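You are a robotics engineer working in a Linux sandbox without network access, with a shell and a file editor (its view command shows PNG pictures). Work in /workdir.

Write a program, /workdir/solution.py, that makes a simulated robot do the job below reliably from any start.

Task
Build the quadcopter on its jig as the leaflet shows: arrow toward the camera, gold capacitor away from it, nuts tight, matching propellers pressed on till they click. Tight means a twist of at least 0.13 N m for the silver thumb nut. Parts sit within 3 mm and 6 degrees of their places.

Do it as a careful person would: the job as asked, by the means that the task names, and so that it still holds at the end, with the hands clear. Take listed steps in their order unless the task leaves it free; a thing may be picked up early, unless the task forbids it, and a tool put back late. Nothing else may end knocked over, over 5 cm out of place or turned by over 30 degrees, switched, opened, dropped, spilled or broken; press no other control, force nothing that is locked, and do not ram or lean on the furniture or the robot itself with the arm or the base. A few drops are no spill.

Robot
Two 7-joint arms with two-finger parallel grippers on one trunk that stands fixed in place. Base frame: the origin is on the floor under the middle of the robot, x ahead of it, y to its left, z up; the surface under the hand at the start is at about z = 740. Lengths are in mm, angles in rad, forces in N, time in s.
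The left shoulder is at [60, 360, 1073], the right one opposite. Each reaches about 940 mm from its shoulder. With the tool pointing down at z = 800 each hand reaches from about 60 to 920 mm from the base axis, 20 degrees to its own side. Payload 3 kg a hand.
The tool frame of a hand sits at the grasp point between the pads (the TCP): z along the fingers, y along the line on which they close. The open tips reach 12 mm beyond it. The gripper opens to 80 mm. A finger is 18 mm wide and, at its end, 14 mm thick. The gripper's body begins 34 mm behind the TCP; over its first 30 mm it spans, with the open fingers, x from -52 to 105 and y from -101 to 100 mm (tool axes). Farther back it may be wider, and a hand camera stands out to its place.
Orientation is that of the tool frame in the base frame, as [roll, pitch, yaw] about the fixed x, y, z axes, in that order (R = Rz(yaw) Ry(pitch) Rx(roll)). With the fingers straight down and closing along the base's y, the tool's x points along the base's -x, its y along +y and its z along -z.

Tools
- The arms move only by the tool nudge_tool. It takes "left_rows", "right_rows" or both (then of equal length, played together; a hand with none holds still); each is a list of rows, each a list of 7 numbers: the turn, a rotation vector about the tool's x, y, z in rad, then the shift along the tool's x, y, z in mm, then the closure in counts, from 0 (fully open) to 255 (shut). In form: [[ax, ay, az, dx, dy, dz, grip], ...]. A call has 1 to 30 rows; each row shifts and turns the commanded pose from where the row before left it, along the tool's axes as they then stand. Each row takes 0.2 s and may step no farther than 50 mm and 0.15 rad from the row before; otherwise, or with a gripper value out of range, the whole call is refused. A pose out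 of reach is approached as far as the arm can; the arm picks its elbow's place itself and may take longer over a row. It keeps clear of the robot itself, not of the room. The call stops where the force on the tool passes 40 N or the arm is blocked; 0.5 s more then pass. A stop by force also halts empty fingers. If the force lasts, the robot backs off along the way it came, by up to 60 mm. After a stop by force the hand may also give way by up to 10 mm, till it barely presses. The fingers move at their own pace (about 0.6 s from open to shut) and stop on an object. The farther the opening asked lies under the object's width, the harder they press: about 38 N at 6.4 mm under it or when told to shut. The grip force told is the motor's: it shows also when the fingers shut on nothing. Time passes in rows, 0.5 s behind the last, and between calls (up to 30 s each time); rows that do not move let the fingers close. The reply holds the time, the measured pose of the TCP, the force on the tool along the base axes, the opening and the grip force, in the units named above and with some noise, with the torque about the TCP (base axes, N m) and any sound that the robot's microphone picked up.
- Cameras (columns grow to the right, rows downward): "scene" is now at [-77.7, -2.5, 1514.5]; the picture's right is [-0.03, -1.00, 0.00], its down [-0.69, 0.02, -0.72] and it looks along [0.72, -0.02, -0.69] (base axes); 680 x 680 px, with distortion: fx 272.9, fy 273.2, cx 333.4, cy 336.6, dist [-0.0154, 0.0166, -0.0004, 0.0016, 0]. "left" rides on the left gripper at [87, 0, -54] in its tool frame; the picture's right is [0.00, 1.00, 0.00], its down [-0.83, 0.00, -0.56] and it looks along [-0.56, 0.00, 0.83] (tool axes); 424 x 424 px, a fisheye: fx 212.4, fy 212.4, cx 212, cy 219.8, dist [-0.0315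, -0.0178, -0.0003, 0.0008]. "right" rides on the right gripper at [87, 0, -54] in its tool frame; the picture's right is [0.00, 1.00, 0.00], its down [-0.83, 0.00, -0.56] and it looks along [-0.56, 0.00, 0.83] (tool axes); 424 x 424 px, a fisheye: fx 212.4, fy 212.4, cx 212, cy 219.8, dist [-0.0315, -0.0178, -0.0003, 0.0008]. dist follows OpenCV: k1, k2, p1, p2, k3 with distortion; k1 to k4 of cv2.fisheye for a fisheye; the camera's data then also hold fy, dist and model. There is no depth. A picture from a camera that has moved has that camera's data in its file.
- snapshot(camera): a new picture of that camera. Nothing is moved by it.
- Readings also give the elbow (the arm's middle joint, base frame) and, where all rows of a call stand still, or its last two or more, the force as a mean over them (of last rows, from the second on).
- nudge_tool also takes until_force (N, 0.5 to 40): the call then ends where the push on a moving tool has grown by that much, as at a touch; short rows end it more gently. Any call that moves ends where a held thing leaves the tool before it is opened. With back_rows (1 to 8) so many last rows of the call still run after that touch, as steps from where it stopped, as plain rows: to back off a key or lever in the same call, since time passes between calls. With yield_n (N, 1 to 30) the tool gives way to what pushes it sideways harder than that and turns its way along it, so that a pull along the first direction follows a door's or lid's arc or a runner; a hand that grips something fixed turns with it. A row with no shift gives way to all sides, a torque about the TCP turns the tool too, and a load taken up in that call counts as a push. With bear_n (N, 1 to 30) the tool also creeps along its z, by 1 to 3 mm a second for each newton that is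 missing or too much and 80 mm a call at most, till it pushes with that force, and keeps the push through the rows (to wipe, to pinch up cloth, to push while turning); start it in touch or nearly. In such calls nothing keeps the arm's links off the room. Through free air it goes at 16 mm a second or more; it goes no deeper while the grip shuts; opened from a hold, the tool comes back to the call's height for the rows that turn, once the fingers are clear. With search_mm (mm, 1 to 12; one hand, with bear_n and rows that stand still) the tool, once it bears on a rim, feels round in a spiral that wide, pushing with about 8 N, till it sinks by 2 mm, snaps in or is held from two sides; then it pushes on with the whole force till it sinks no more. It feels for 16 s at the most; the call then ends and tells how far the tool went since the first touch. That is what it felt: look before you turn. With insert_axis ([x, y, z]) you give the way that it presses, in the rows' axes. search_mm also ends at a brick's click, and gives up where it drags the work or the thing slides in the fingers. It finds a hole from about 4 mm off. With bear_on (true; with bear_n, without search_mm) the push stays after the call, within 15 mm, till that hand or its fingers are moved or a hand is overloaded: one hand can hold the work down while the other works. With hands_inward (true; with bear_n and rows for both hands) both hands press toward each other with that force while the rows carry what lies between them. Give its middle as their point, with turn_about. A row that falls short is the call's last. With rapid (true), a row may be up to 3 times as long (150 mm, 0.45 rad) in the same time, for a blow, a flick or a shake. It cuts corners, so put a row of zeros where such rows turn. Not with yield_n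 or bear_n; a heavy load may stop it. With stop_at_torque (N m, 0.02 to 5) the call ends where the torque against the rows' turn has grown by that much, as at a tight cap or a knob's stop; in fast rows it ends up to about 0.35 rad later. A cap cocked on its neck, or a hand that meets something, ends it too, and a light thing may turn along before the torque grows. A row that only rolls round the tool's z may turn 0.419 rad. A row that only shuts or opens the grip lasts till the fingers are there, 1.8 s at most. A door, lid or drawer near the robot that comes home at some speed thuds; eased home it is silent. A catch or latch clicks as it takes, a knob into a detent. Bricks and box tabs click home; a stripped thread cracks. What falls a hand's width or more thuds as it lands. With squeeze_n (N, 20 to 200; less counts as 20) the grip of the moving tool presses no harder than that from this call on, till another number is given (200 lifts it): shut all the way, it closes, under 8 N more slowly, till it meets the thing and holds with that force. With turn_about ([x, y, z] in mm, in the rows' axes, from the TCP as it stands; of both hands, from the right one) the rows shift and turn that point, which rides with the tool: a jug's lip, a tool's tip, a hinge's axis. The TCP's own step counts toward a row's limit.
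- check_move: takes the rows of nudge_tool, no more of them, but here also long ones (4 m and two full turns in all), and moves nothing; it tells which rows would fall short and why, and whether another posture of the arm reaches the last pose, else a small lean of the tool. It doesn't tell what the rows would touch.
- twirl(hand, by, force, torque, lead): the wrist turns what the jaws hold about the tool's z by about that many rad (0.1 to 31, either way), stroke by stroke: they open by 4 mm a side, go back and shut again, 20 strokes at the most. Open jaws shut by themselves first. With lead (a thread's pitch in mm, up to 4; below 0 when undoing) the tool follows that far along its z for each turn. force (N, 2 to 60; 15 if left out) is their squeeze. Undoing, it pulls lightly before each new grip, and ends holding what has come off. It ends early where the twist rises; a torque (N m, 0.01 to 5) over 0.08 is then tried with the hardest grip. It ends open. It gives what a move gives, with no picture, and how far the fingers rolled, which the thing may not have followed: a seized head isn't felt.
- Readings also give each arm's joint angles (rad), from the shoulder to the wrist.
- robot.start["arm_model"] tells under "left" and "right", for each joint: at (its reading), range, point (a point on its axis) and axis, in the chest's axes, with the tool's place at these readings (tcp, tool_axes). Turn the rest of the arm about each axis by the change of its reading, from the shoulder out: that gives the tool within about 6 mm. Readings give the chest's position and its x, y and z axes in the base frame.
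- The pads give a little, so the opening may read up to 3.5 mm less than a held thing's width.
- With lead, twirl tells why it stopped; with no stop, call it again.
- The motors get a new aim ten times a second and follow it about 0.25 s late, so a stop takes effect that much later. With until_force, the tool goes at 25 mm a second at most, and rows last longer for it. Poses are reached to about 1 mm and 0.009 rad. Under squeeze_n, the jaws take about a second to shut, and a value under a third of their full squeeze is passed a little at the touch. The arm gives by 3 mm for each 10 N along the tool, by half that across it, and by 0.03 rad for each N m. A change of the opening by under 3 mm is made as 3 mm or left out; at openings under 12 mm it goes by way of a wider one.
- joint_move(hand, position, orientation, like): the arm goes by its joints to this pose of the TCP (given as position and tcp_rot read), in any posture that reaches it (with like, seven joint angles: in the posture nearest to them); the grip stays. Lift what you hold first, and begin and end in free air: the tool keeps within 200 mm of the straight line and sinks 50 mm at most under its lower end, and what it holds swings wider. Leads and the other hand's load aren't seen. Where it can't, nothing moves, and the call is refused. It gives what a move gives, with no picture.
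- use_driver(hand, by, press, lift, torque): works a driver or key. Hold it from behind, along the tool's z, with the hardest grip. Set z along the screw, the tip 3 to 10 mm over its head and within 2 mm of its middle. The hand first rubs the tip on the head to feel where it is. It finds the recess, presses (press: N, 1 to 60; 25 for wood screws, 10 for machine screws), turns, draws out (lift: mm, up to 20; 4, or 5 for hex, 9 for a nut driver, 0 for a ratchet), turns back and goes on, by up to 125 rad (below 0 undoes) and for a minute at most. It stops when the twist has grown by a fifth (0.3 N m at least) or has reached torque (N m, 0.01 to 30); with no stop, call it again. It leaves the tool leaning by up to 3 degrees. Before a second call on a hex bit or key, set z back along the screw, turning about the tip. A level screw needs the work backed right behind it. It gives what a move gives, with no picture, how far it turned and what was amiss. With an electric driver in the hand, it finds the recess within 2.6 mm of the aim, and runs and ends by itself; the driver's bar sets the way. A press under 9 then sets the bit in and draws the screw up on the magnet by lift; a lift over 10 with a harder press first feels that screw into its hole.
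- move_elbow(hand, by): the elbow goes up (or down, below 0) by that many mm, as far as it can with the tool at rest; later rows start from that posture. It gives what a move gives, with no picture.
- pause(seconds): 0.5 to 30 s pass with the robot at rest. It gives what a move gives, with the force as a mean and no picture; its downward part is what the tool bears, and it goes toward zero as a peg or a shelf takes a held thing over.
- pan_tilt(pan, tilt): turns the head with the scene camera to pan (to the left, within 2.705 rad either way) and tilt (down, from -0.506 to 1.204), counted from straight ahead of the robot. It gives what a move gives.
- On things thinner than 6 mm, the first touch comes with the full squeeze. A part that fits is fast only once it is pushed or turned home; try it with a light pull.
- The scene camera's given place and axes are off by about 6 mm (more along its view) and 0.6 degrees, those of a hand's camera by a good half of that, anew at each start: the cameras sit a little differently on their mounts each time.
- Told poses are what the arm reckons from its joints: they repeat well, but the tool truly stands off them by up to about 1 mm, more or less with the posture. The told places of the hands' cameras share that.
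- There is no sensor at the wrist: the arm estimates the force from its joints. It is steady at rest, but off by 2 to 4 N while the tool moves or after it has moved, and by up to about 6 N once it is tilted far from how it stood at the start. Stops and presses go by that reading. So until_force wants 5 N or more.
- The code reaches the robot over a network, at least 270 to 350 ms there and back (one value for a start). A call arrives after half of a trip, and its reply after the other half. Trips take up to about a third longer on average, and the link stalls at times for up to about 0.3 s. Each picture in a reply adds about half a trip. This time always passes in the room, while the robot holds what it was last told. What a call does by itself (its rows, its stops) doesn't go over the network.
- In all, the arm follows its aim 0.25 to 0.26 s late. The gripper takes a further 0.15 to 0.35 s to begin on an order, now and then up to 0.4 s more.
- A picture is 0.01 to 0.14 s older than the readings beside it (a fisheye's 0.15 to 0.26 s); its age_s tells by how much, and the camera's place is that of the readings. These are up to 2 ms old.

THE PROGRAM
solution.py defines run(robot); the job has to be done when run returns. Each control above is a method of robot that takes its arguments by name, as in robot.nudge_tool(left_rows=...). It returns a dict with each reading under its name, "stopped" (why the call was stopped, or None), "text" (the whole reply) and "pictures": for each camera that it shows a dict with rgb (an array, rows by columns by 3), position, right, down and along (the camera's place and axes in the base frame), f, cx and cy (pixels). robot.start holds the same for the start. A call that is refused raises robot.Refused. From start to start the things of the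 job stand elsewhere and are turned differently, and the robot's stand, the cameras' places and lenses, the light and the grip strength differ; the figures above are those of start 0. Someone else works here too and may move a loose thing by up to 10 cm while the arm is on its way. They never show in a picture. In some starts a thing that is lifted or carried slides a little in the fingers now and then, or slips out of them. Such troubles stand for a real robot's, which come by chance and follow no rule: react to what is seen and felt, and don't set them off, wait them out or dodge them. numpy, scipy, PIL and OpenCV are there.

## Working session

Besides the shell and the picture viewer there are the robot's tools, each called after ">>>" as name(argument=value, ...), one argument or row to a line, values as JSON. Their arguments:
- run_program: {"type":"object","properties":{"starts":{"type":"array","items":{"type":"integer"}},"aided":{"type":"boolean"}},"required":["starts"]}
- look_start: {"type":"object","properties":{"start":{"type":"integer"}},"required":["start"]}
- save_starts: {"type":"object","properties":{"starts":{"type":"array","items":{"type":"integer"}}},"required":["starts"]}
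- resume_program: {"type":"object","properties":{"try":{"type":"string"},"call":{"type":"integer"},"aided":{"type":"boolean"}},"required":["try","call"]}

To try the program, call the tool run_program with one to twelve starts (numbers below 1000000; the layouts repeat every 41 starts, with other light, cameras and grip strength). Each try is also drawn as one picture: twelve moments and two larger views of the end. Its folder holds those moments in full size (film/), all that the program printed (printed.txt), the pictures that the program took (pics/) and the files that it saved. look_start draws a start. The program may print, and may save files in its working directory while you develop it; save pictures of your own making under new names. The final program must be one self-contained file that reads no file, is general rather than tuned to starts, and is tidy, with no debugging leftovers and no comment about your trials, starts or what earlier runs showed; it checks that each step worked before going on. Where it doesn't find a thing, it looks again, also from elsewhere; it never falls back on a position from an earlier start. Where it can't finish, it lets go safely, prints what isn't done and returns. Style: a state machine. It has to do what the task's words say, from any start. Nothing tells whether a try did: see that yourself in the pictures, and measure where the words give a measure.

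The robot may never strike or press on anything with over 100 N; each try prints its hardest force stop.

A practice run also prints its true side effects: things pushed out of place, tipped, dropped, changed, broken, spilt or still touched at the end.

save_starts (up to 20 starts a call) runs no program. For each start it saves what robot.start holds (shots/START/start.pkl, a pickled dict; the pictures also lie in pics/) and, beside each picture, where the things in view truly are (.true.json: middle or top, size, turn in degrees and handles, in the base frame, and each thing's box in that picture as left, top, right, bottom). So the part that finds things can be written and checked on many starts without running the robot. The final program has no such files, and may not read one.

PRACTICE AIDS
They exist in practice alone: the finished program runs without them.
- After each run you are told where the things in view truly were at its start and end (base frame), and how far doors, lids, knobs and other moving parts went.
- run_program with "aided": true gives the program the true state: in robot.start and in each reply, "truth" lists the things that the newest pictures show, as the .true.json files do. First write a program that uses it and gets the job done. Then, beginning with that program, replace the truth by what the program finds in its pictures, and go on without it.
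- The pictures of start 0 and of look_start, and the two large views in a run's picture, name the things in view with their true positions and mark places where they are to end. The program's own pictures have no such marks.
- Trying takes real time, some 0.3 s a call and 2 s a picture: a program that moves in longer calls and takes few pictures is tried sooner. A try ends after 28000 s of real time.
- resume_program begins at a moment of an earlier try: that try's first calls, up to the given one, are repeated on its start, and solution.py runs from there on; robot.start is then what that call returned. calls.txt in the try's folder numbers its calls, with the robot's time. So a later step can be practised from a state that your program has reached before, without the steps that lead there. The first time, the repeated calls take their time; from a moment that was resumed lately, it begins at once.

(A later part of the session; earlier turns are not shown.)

View /tmp/m.png

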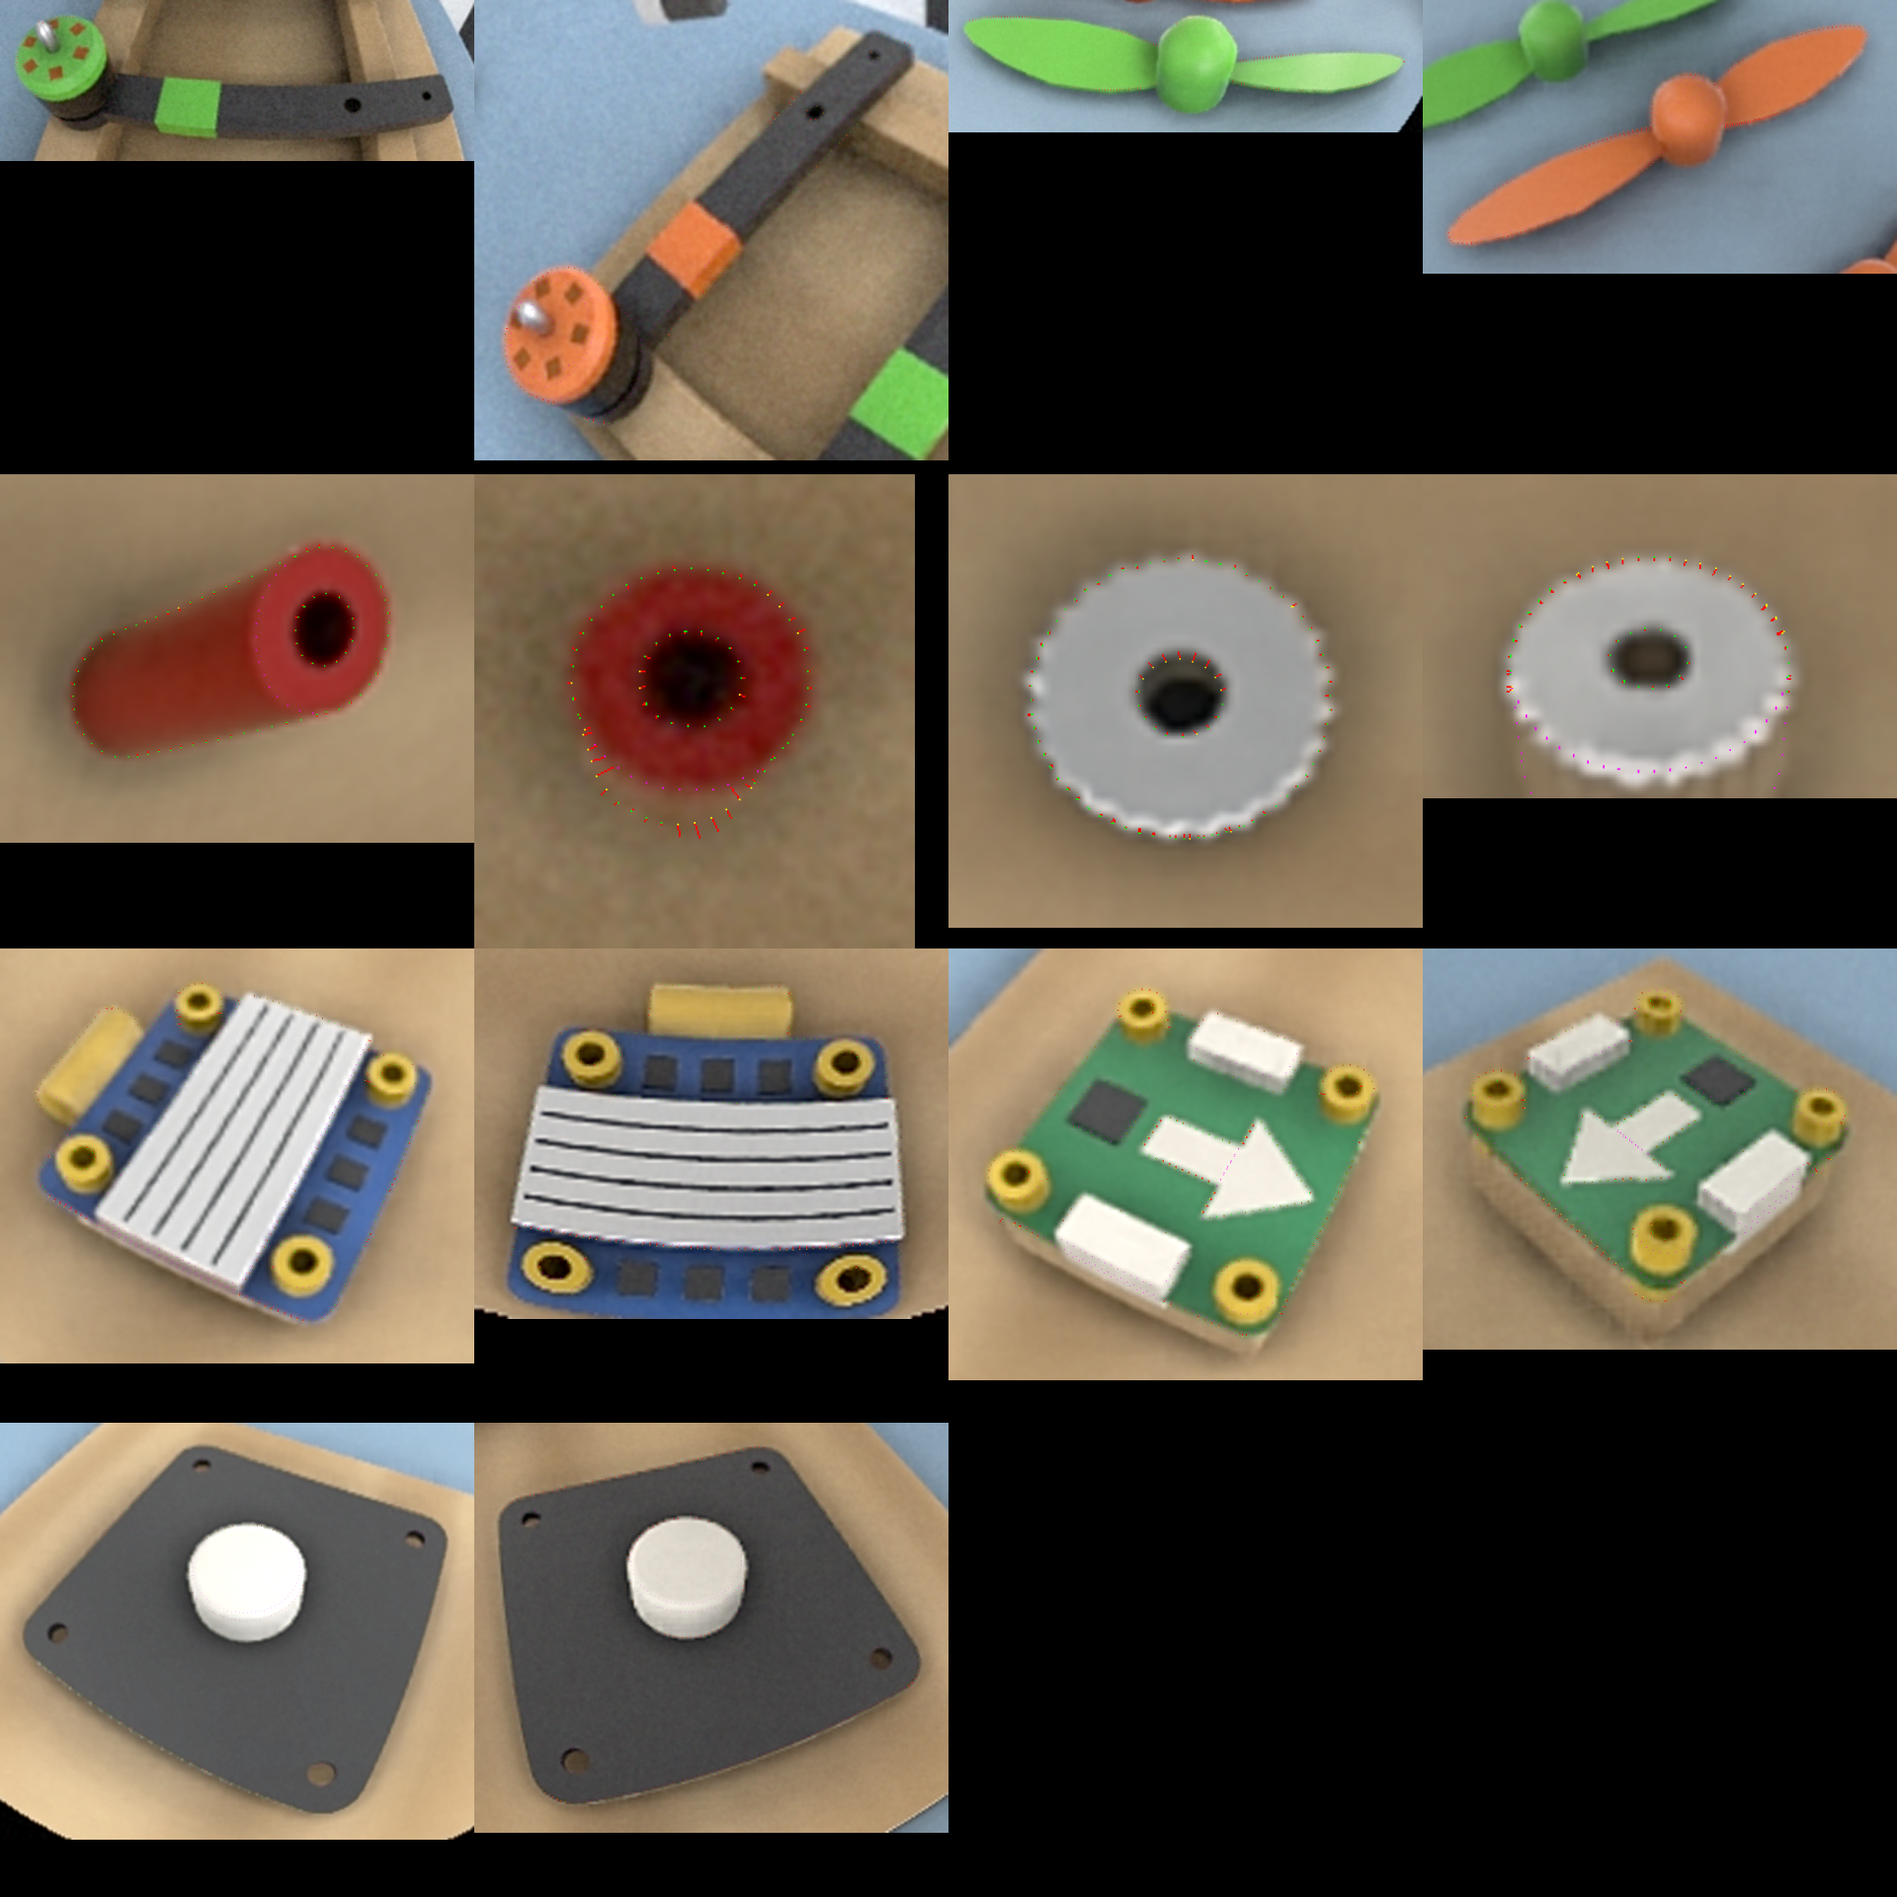

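```bash
cd /workdir; ls -la . src dev runs; cat src/a_geom.py
```

```text
.:
total 36
drwxr-xr-x  8 agent agent 4096 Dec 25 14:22 .
drwxr-xr-x 22 root  root  4096 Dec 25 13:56 ..
drwxr-xr-x  2 agent agent 4096 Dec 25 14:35 dev
drwxr-xr-x  2 agent agent 4096 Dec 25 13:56 pics
drwxr-xr-x 11 agent agent 4096 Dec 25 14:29 runs
drwxr-xr-x 42 agent agent 4096 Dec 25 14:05 shots
-rw-r--r--  1 agent agent 4005 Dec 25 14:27 solution.py
drwxr-xr-x  2 agent agent 4096 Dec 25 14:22 src
drwxr-xr-x  3 agent agent 4096 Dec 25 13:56 start0

dev:
total 76
drwxr-xr-x 2 agent agent  4096 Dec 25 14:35 .
drwxr-xr-x 8 agent agent  4096 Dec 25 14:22 ..
-rw-r--r-- 1 agent agent  2444 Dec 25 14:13 ba0.py
-rw-r--r-- 1 agent agent  1536 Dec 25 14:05 base.py
-rw-r--r-- 1 agent agent  3509 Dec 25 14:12 cam.py
-rw-r--r-- 1 agent agent  1255 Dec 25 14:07 e1.py
-rw-r--r-- 1 agent agent  1613 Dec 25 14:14 e2.py
-rw-r--r-- 1 agent agent  2469 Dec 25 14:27 e3.py
-rw-r--r-- 1 agent agent 10287 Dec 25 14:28 fit0.pkl
-rw-r--r-- 1 agent agent  4473 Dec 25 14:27 fit0.py
-rw-r--r-- 1 agent agent  3409 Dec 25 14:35 fit1.py
-rw-r--r-- 1 agent agent   176 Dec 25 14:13 he1L.npy
-rw-r--r-- 1 agent agent   637 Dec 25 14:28 hf.pkl
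-rw-r--r-- 1 agent agent  1426 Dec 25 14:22 lib.py
-rw-r--r-- 1 agent agent  2075 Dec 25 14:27 shapes0.py
-rw-r--r-- 1 agent agent  2863 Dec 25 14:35 shapes1.py

runs:
total 44
drwxr-xr-x 11 agent agent 4096 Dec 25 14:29 .
drwxr-xr-x  8 agent agent 4096 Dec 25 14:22 ..
drwxr-xr-x  3 agent agent 4096 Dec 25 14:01 002_start1
drwxr-xr-x  4 agent agent 4096 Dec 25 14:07 004_start1
drwxr-xr-x  4 agent agent 4096 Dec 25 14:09 005_start1
drwxr-xr-x  4 agent agent 4096 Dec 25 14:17 006_start1
drwxr-xr-x  4 agent agent 4096 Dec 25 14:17 006_start5
drwxr-xr-x  4 agent agent 4096 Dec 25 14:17 006_start8
drwxr-xr-x  4 agent agent 4096 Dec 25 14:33 007_start1
drwxr-xr-x  4 agent agent 4096 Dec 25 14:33 007_start5
drwxr-xr-x  4 agent agent 4096 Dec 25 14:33 007_start8

src:
total 32
drwxr-xr-x 2 agent agent 4096 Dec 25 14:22 .
drwxr-xr-x 8 agent agent 4096 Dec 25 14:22 ..
-rw-r--r-- 1 agent agent 4872 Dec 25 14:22 a_geom.py
-rw-r--r-- 1 agent agent  991 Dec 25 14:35 b_models.py
-rw-r--r-- 1 agent agent 8535 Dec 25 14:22 c_vision.py
import itertools

import cv2
import numpy as np
from scipy.spatial.transform import Rotation

# ---------------------------------------------------------------- poses (4 x 4 matrices, mm)


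def pose(position=(0, 0, 0), rotation=None):
    matrix = np.eye(4)
    matrix[:3, 3] = position
    if rotation is not None:
        matrix[:3, :3] = rotation
    return matrix


def spin(vector):
    """A pure turn by a rotation vector."""
    return pose(rotation=Rotation.from_rotvec(vector).as_matrix())


def flat(x, y, z=0.0, yaw=0.0):
    """An upright pose."""
    return pose((x, y, z)) @ spin((0, 0, yaw))


def step(vector):
    """A pose from three shifts and a rotation vector."""
    return pose(vector[:3]) @ spin(vector[3:])


def inv(matrix):
    back = matrix[:3, :3].T
    return pose(-back @ matrix[:3, 3], back)


def apply(matrix, points):
    return np.asarray(points, float) @ matrix[:3, :3].T + matrix[:3, 3]


def yaw_of(matrix):
    return float(np.arctan2(matrix[1, 0], matrix[0, 0]))


def turn_of(matrix):
    return Rotation.from_matrix(matrix[:3, :3]).as_rotvec()


def wrap(angle, period=2 * np.pi):
    return (angle + period / 2) % period - period / 2


def raised(matrix, height):
    return pose((0, 0, height)) @ matrix


def length(vector):
    return np.linalg.norm(vector, axis=-1)


# ---------------------------------------------------------------- shapes


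class Solid:
    """A convex prism or frustum: two rings of corners, joined by side faces, of one stuff."""

    def __init__(self, low, high, stuff, smooth=False):
        self.low, self.high = np.asarray(low, float), np.asarray(high, float)
        self.stuff, self.smooth = stuff, smooth
        self.corners = np.vstack([self.low, self.high])
        self.middle = self.corners.mean(0)
        self.radius = length(self.corners - self.middle).max()
        along = np.roll(self.low + self.high, -1, 0) - self.low - self.high
        caps = [np.cross(ring - self.middle, np.roll(ring, -1, 0) - self.middle).sum(0)
                for ring in (self.low, self.high)]
        normals = np.vstack([np.cross(along, self.high - self.low), caps])
        anchors = np.vstack([self.low, self.low[:1], self.high[:1]])
        normals *= (np.sign(((anchors - self.middle) * normals).sum(1)) / length(normals))[:, None]
        self.normals, self.offsets = normals, (self.corners @ normals.T).max(0)

    def moved(self, matrix):
        return Solid(apply(matrix, self.low), apply(matrix, self.high), self.stuff, self.smooth)

    def entry(self, origin, rays):
        """How far each ray goes before it enters the solid (inf: it misses)."""
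        far = np.full(len(rays), np.inf)
        toward = self.middle - origin
        near = np.flatnonzero(toward @ toward - (rays @ toward) ** 2 < self.radius ** 2)
        if len(near):
            slope = rays[near] @ self.normals.T
            reach = (self.offsets - self.normals @ origin) / np.where(slope == 0, 1e-12, slope)
            enter = np.where(slope < 0, reach, -np.inf).max(1)
            leave = np.where(slope >= 0, reach, np.inf).min(1)
            far[near] = np.where((enter <= leave) & (enter > 0), enter, np.inf)
        return far

    def gap(self, points):
        """A lower bound of each point's distance from the solid (below 0: inside)."""
        return (points @ self.normals.T - self.offsets).max(1)

    def outlines(self, eye):
        """The edges that can show from eye, each as a chain of corner numbers."""
        n = len(self.low)
        ring = np.append(np.arange(n), 0)
        faces_eye = self.normals[:n] @ eye > self.offsets[:n]
        before = np.roll(faces_eye, 1)
        uprights = np.flatnonzero(faces_eye != before if self.smooth else faces_eye | before)
        return [ring, ring + n] + [np.array([i, i + n]) for i in uprights]


def prism(outline, z0, z1, stuff, smooth=False):
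    outline = np.asarray(outline, float)
    low, high = (np.column_stack([outline, np.full(len(outline), z)]) for z in (z0, z1))
    return Solid(low, high, stuff, smooth)


def box(x0, x1, y0, y1, z0, z1, stuff):
    return prism([(x0, y0), (x1, y0), (x1, y1), (x0, y1)], z0, z1, stuff)


def rod(x, y, radius, z0, z1, stuff, top_radius=None, sides=32):
    angles = np.arange(sides) * 2 * np.pi / sides
    rings = [np.column_stack([x + r * np.cos(angles), y + r * np.sin(angles), np.full(sides, z)])
             for r, z in ((radius, z0), (top_radius or radius, z1))]
    return Solid(*rings, stuff, smooth=True)


def rounded_square(half, corner, z0, z1, stuff):
    outline = [((half - corner) * np.sign(np.cos(q * np.pi / 2 + 0.7)) + corner * np.cos(angle),
                (half - corner) * np.sign(np.sin(q * np.pi / 2 + 0.7)) + corner * np.sin(angle))
               for q in range(4) for angle in (q + np.linspace(0, 1, 6)) * np.pi / 2]
    return prism(outline, z0, z1, stuff, smooth=True)
```

```bash
cd /workdir; cat src/b_models.py; cat src/c_vision.py
```

```text
MOUNT = pose((86.6, 0, -53.6), Rotation.from_matrix(np.array([[0, 1, 0], [-0.8275, 0, -0.5614], [-0.5614, 0, 0.8275]]).T).as_matrix())
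FIELD = 1.0
EDGE_TRUST = 1.0
LOOKS = {
    "vague": (0, 0, 0, 1e3, 1e3),
    "table": (-0.72, -0.051, -0.067, 0.3, 0.016),
    "grey": (-0.42, -0.004, -0.005, 0.27, 0.014),
    "black": (-1.42, 0.003, 0.003, 0.27, 0.03),
    "pad": (-1.12, -0.004, -0.005, 0.22, 0.02),
    "finger": (-0.04, -0.005, -0.005, 0.22, 0.018),
    "steel": (-0.3, 0, 0, 0.4, 0.02),
    "gold": (-0.42, 0.095, 0.266, 0.3, 0.04),
    "green": (-0.6, -0.17, 0.19, 0.35, 0.05),
    "orange": (-0.55, 0.24, 0.2, 0.35, 0.05),
    "red": (-1.0, 0.36, 0.2, 0.35, 0.07),
    "blue": (-0.95, -0.07, -0.14, 0.3, 0.05),
    "board": (-0.9, -0.17, 0.03, 0.3, 0.05),
    "white": (-0.15, 0.0, 0.02, 0.3, 0.02),
    "silver": (-0.3, 0.01, 0.02, 0.35, 0.025),
    "wood": (-0.7, 0.07, 0.13, 0.35, 0.03),
    "hole": (-1.6, 0.05, 0.08, 0.4, 0.1),
    "amber": (-0.55, 0.158, 0.194, 0.3, 0.04),
}
# ---------------------------------------------------------------- seeing

STUFFS = list(LOOKS)
UNKNOWN = len(STUFFS)


def tint(rgb):
    """Brightness and two hues of colours that are scaled to the gripper's white."""
    red, green, blue = np.moveaxis(np.maximum(rgb, 0), -1, 0)
    total = red + green + blue + 0.25
    return np.stack([np.log(total / 3.25), (red - green) / total, ((red + green) / 2 - blue) / total], -1)


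def misfit(tints, stuff):
    """How unlike the stuffs (by number) these tints are, in squared spreads."""
    table = np.array([LOOKS[name] for name in STUFFS] + [(0, 0, 0, 1e3, 1e3)])[stuff]
    return (((tints - table[..., :3]) / table[..., [3, 4, 4]]) ** 2).sum(-1)


class View:
    """One picture of a hand's fisheye, with where the hand stood."""

    def __init__(self, picture, gap):
        axes = np.array([picture[name] for name in ("right", "down", "along")], float).T
        told = pose(picture["position"], Rotation.from_matrix(axes).as_matrix())
        self.tool = told @ inv(MOUNT)
        self.gap = gap
        self.focal = np.array([picture["f"], picture["fy"]], float)
        self.centre = np.array([picture["cx"], picture["cy"]], float)
        self.bend = np.append(np.array(picture["dist"], float)[::-1], 1.0)
        self.camera = told
        rgb = np.asarray(picture["rgb"], np.float32)
        body = self.pixels(apply(self.tool, [(20, y, -42) for y in range(-30, 31, 2)])).round().astype(int)
        self.rgb = rgb / np.median(cv2.blur(rgb, (5, 5))[body[:, 1], body[:, 0]], axis=0)

    def pixels(self, points, camera=None):
        local = apply(inv(self.camera if camera is None else camera), points)
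        off = length(local[..., :2]) + 1e-9
        angle = np.arctan2(off, local[..., 2])
        bent = angle * np.polyval(self.bend, np.minimum(angle, 1.5) ** 2)
        return self.centre + self.focal * local[..., :2] * (bent / off)[..., None]

    def rays(self, pixels):
        plane = (pixels - self.centre) / self.focal
        bent = length(plane) + 1e-9
        angle = bent
        for _ in range(8):
            angle = bent / np.polyval(self.bend, np.minimum(angle, 1.5) ** 2)
        local = np.concatenate([plane * (np.sin(angle) / bent)[..., None], np.cos(angle)[..., None]], -1)
        return local @ self.camera[:3, :3].T

    def inside(self, pixels, margin=0):
        size = np.array(self.rgb.shape[1::-1])
        return ((length((pixels - self.centre) / self.focal) < FIELD - margin / self.focal[0])
                & (pixels > margin).all(-1) & (pixels < size - 1 - margin).all(-1))

    def colours(self, pixels):
        grid = np.asarray(pixels, np.float32).reshape(len(pixels), -1, 2)
        found = cv2.remap(self.rgb, grid[..., 0], grid[..., 1], cv2.INTER_CUBIC)
        return found.reshape(*pixels.shape[:-1], 3)

    def cast(self, rays, scene):
        """Depth and stuff of what each ray meets first among the scene's (pose, solids)."""
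        depth, stuff = np.full(len(rays), np.inf), np.full(len(rays), UNKNOWN)
        for place, solids in scene:
            eye, local = apply(inv(place), self.camera[:3, 3]), rays @ place[:3, :3]
            for solid in solids:
                far = solid.entry(eye, local)
                nearer = far < depth
                depth[nearer], stuff[nearer] = far[nearer], STUFFS.index(solid.stuff)
        return depth, stuff


class Edges:
    """The visible edges of a shape in a view, and where the picture really shows them."""

    def __init__(self, view, place, solids, others, reach):
        self.view = view
        self._sample(place, solids)
        self._keep_visible(place, [(place, solids)] + others, reach)
        self.expected = len(self.points)
        if self.expected:
            self._measure(reach)

    def _sample(self, place, solids):
        eye = apply(inv(place), self.view.camera[:3, 3])
        corners = np.vstack([solid.corners for solid in solids])
        pixels = self.view.pixels(apply(place, corners))
        first, starts, ends, shares = 0, [], [], []
        for solid in solids:
            for chain in solid.outlines(eye):
                chain = chain + first
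                run = np.append(0, np.cumsum(length(np.diff(pixels[chain], axis=0)) + 1e-6))
                marks = np.arange(1.0, run[-1], 2.0)
                link = np.searchsorted(run, marks) - 1
                share = (marks - run[link]) / (run[link + 1] - run[link])
                clear = solid.smooth | (np.minimum(marks - run[link], run[link + 1] - marks) > 1.5)
                starts.append(chain[link][clear])
                ends.append(chain[link + 1][clear])
                shares.append(share[clear])
            first += len(solid.corners)
        self.starts, self.ends, self.shares = (np.concatenate(part) for part in (starts, ends, shares))
        along = corners[self.ends] - corners[self.starts]
        self.points = corners[self.starts] + self.shares[:, None] * along
        self.pixels = self.view.pixels(apply(place, self.points))
        way = self.view.pixels(apply(place, self.points + 0.01 * along)) - self.pixels
        self.normals = way[:, ::-1] * (1, -1) / (length(way)[:, None] + 1e-12)
        self.sides = np.zeros((len(way), 2), int)

    def _keep(self, mask):
        for name in ("starts", "ends", "shares", "points", "pixels", "normals", "sides"):
            setattr(self, name, getattr(self, name)[mask])

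    def _keep_visible(self, place, scene, reach):
        self._keep(self.view.inside(self.pixels, reach + 4))
        beside = np.array([-2.2, -0.4, 0, 0.4, 2.2])[:, None, None]
        rays = self.view.rays(self.pixels + beside * self.normals).reshape(-1, 3)
        depth, stuff = (found.reshape(5, -1) for found in self.view.cast(rays, scene))
        in_front = depth[2] > length(apply(place, self.points) - self.view.camera[:3, 3]) - 0.4
        self.sides = stuff[[1, 3]].T
        self._keep(in_front & (stuff[0] == stuff[1]) & (stuff[3] == stuff[4]) & (stuff[1] != stuff[3])
                   & (stuff != STUFFS.index("vague")).all(0))

    def _measure(self, reach):
        across = np.arange(-reach - 3, reach + 3.1, 0.5)
        line = self.pixels[:, None] + across[:, None] * self.normals[:, None]
        way = self.normals[:, None, ::-1] * (1, -1)
        profile = sum(self.view.colours(line + shift * way) for shift in (-1, 0, 1)) / 3
        before, after = profile[:, :-8], profile[:, 8:]
        change = after - before
        contrast = length(change)
        slope = ((profile[:, 5:-3] - profile[:, 3:-5] + 0.5 * (profile[:, 6:-2] - profile[:, 2:-6]))
                 * change).sum(-1) / (contrast + 1e-6)
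        tints = tint(before), tint(after)
        costs = [np.minimum(misfit(tints[i], self.sides[:, [i]]), 30) for i in (0, 1)]
        swapped = [np.minimum(misfit(tints[i], self.sides[:, [1 - i]]), 30) for i in (0, 1)]
        cost = costs[0] + costs[1]
        likely = (cost < 16) & (cost < swapped[0] + swapped[1] - 1)
        peak = (slope >= np.roll(slope, 1, 1)) & (slope > np.roll(slope, -1, 1)) & (slope > 0.04)
        peak[:, [0, 1, -2, -1]] = False
        score = (peak & likely) * np.sqrt(np.abs(slope)) * np.exp(-cost / 16 - (across[4:-4] / reach) ** 2 / 2)
        rows, best = np.arange(len(score)), np.clip(score.argmax(1), 2, score.shape[1] - 3)
        low, top, high = (slope[rows, best + shift] for shift in (-1, 0, 1))
        offset = across[4:-4][best] + 0.25 * (low - high) / np.minimum(low - 2 * top + high, -1e-6)
        found = score[rows, best] > 0
        self.pixels = self.pixels + offset[:, None] * self.normals
        self.weights = np.minimum(top / 0.25, 1.0)[found]
        self._keep(found)

    def errors(self, place, camera=None):
        """How far, in pixels, the shape's edges lie from the measured ones."""
        return ((self.view.pixels(apply(place, self.points), camera) - self.pixels) * self.normals).sum(1)


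def solve(errors, weights, values, spreads, tolerance):
    """Robust least squares of pixel errors; the values are drawn toward zero within their spreads."""
    for _ in range(6):
        now = errors(values)
        slopes = np.column_stack([(errors(values + delta) - now) / 1e-3
                                  for delta in np.diag(spreads * 1e-3)])
        trust = EDGE_TRUST * weights / (1 + (now / tolerance) ** 2) ** 2
        normal = slopes.T @ (trust[:, None] * slopes) + np.eye(len(values))
        values = values - spreads * np.linalg.solve(normal, slopes.T @ (trust * now) + values / spreads)
    return values
```

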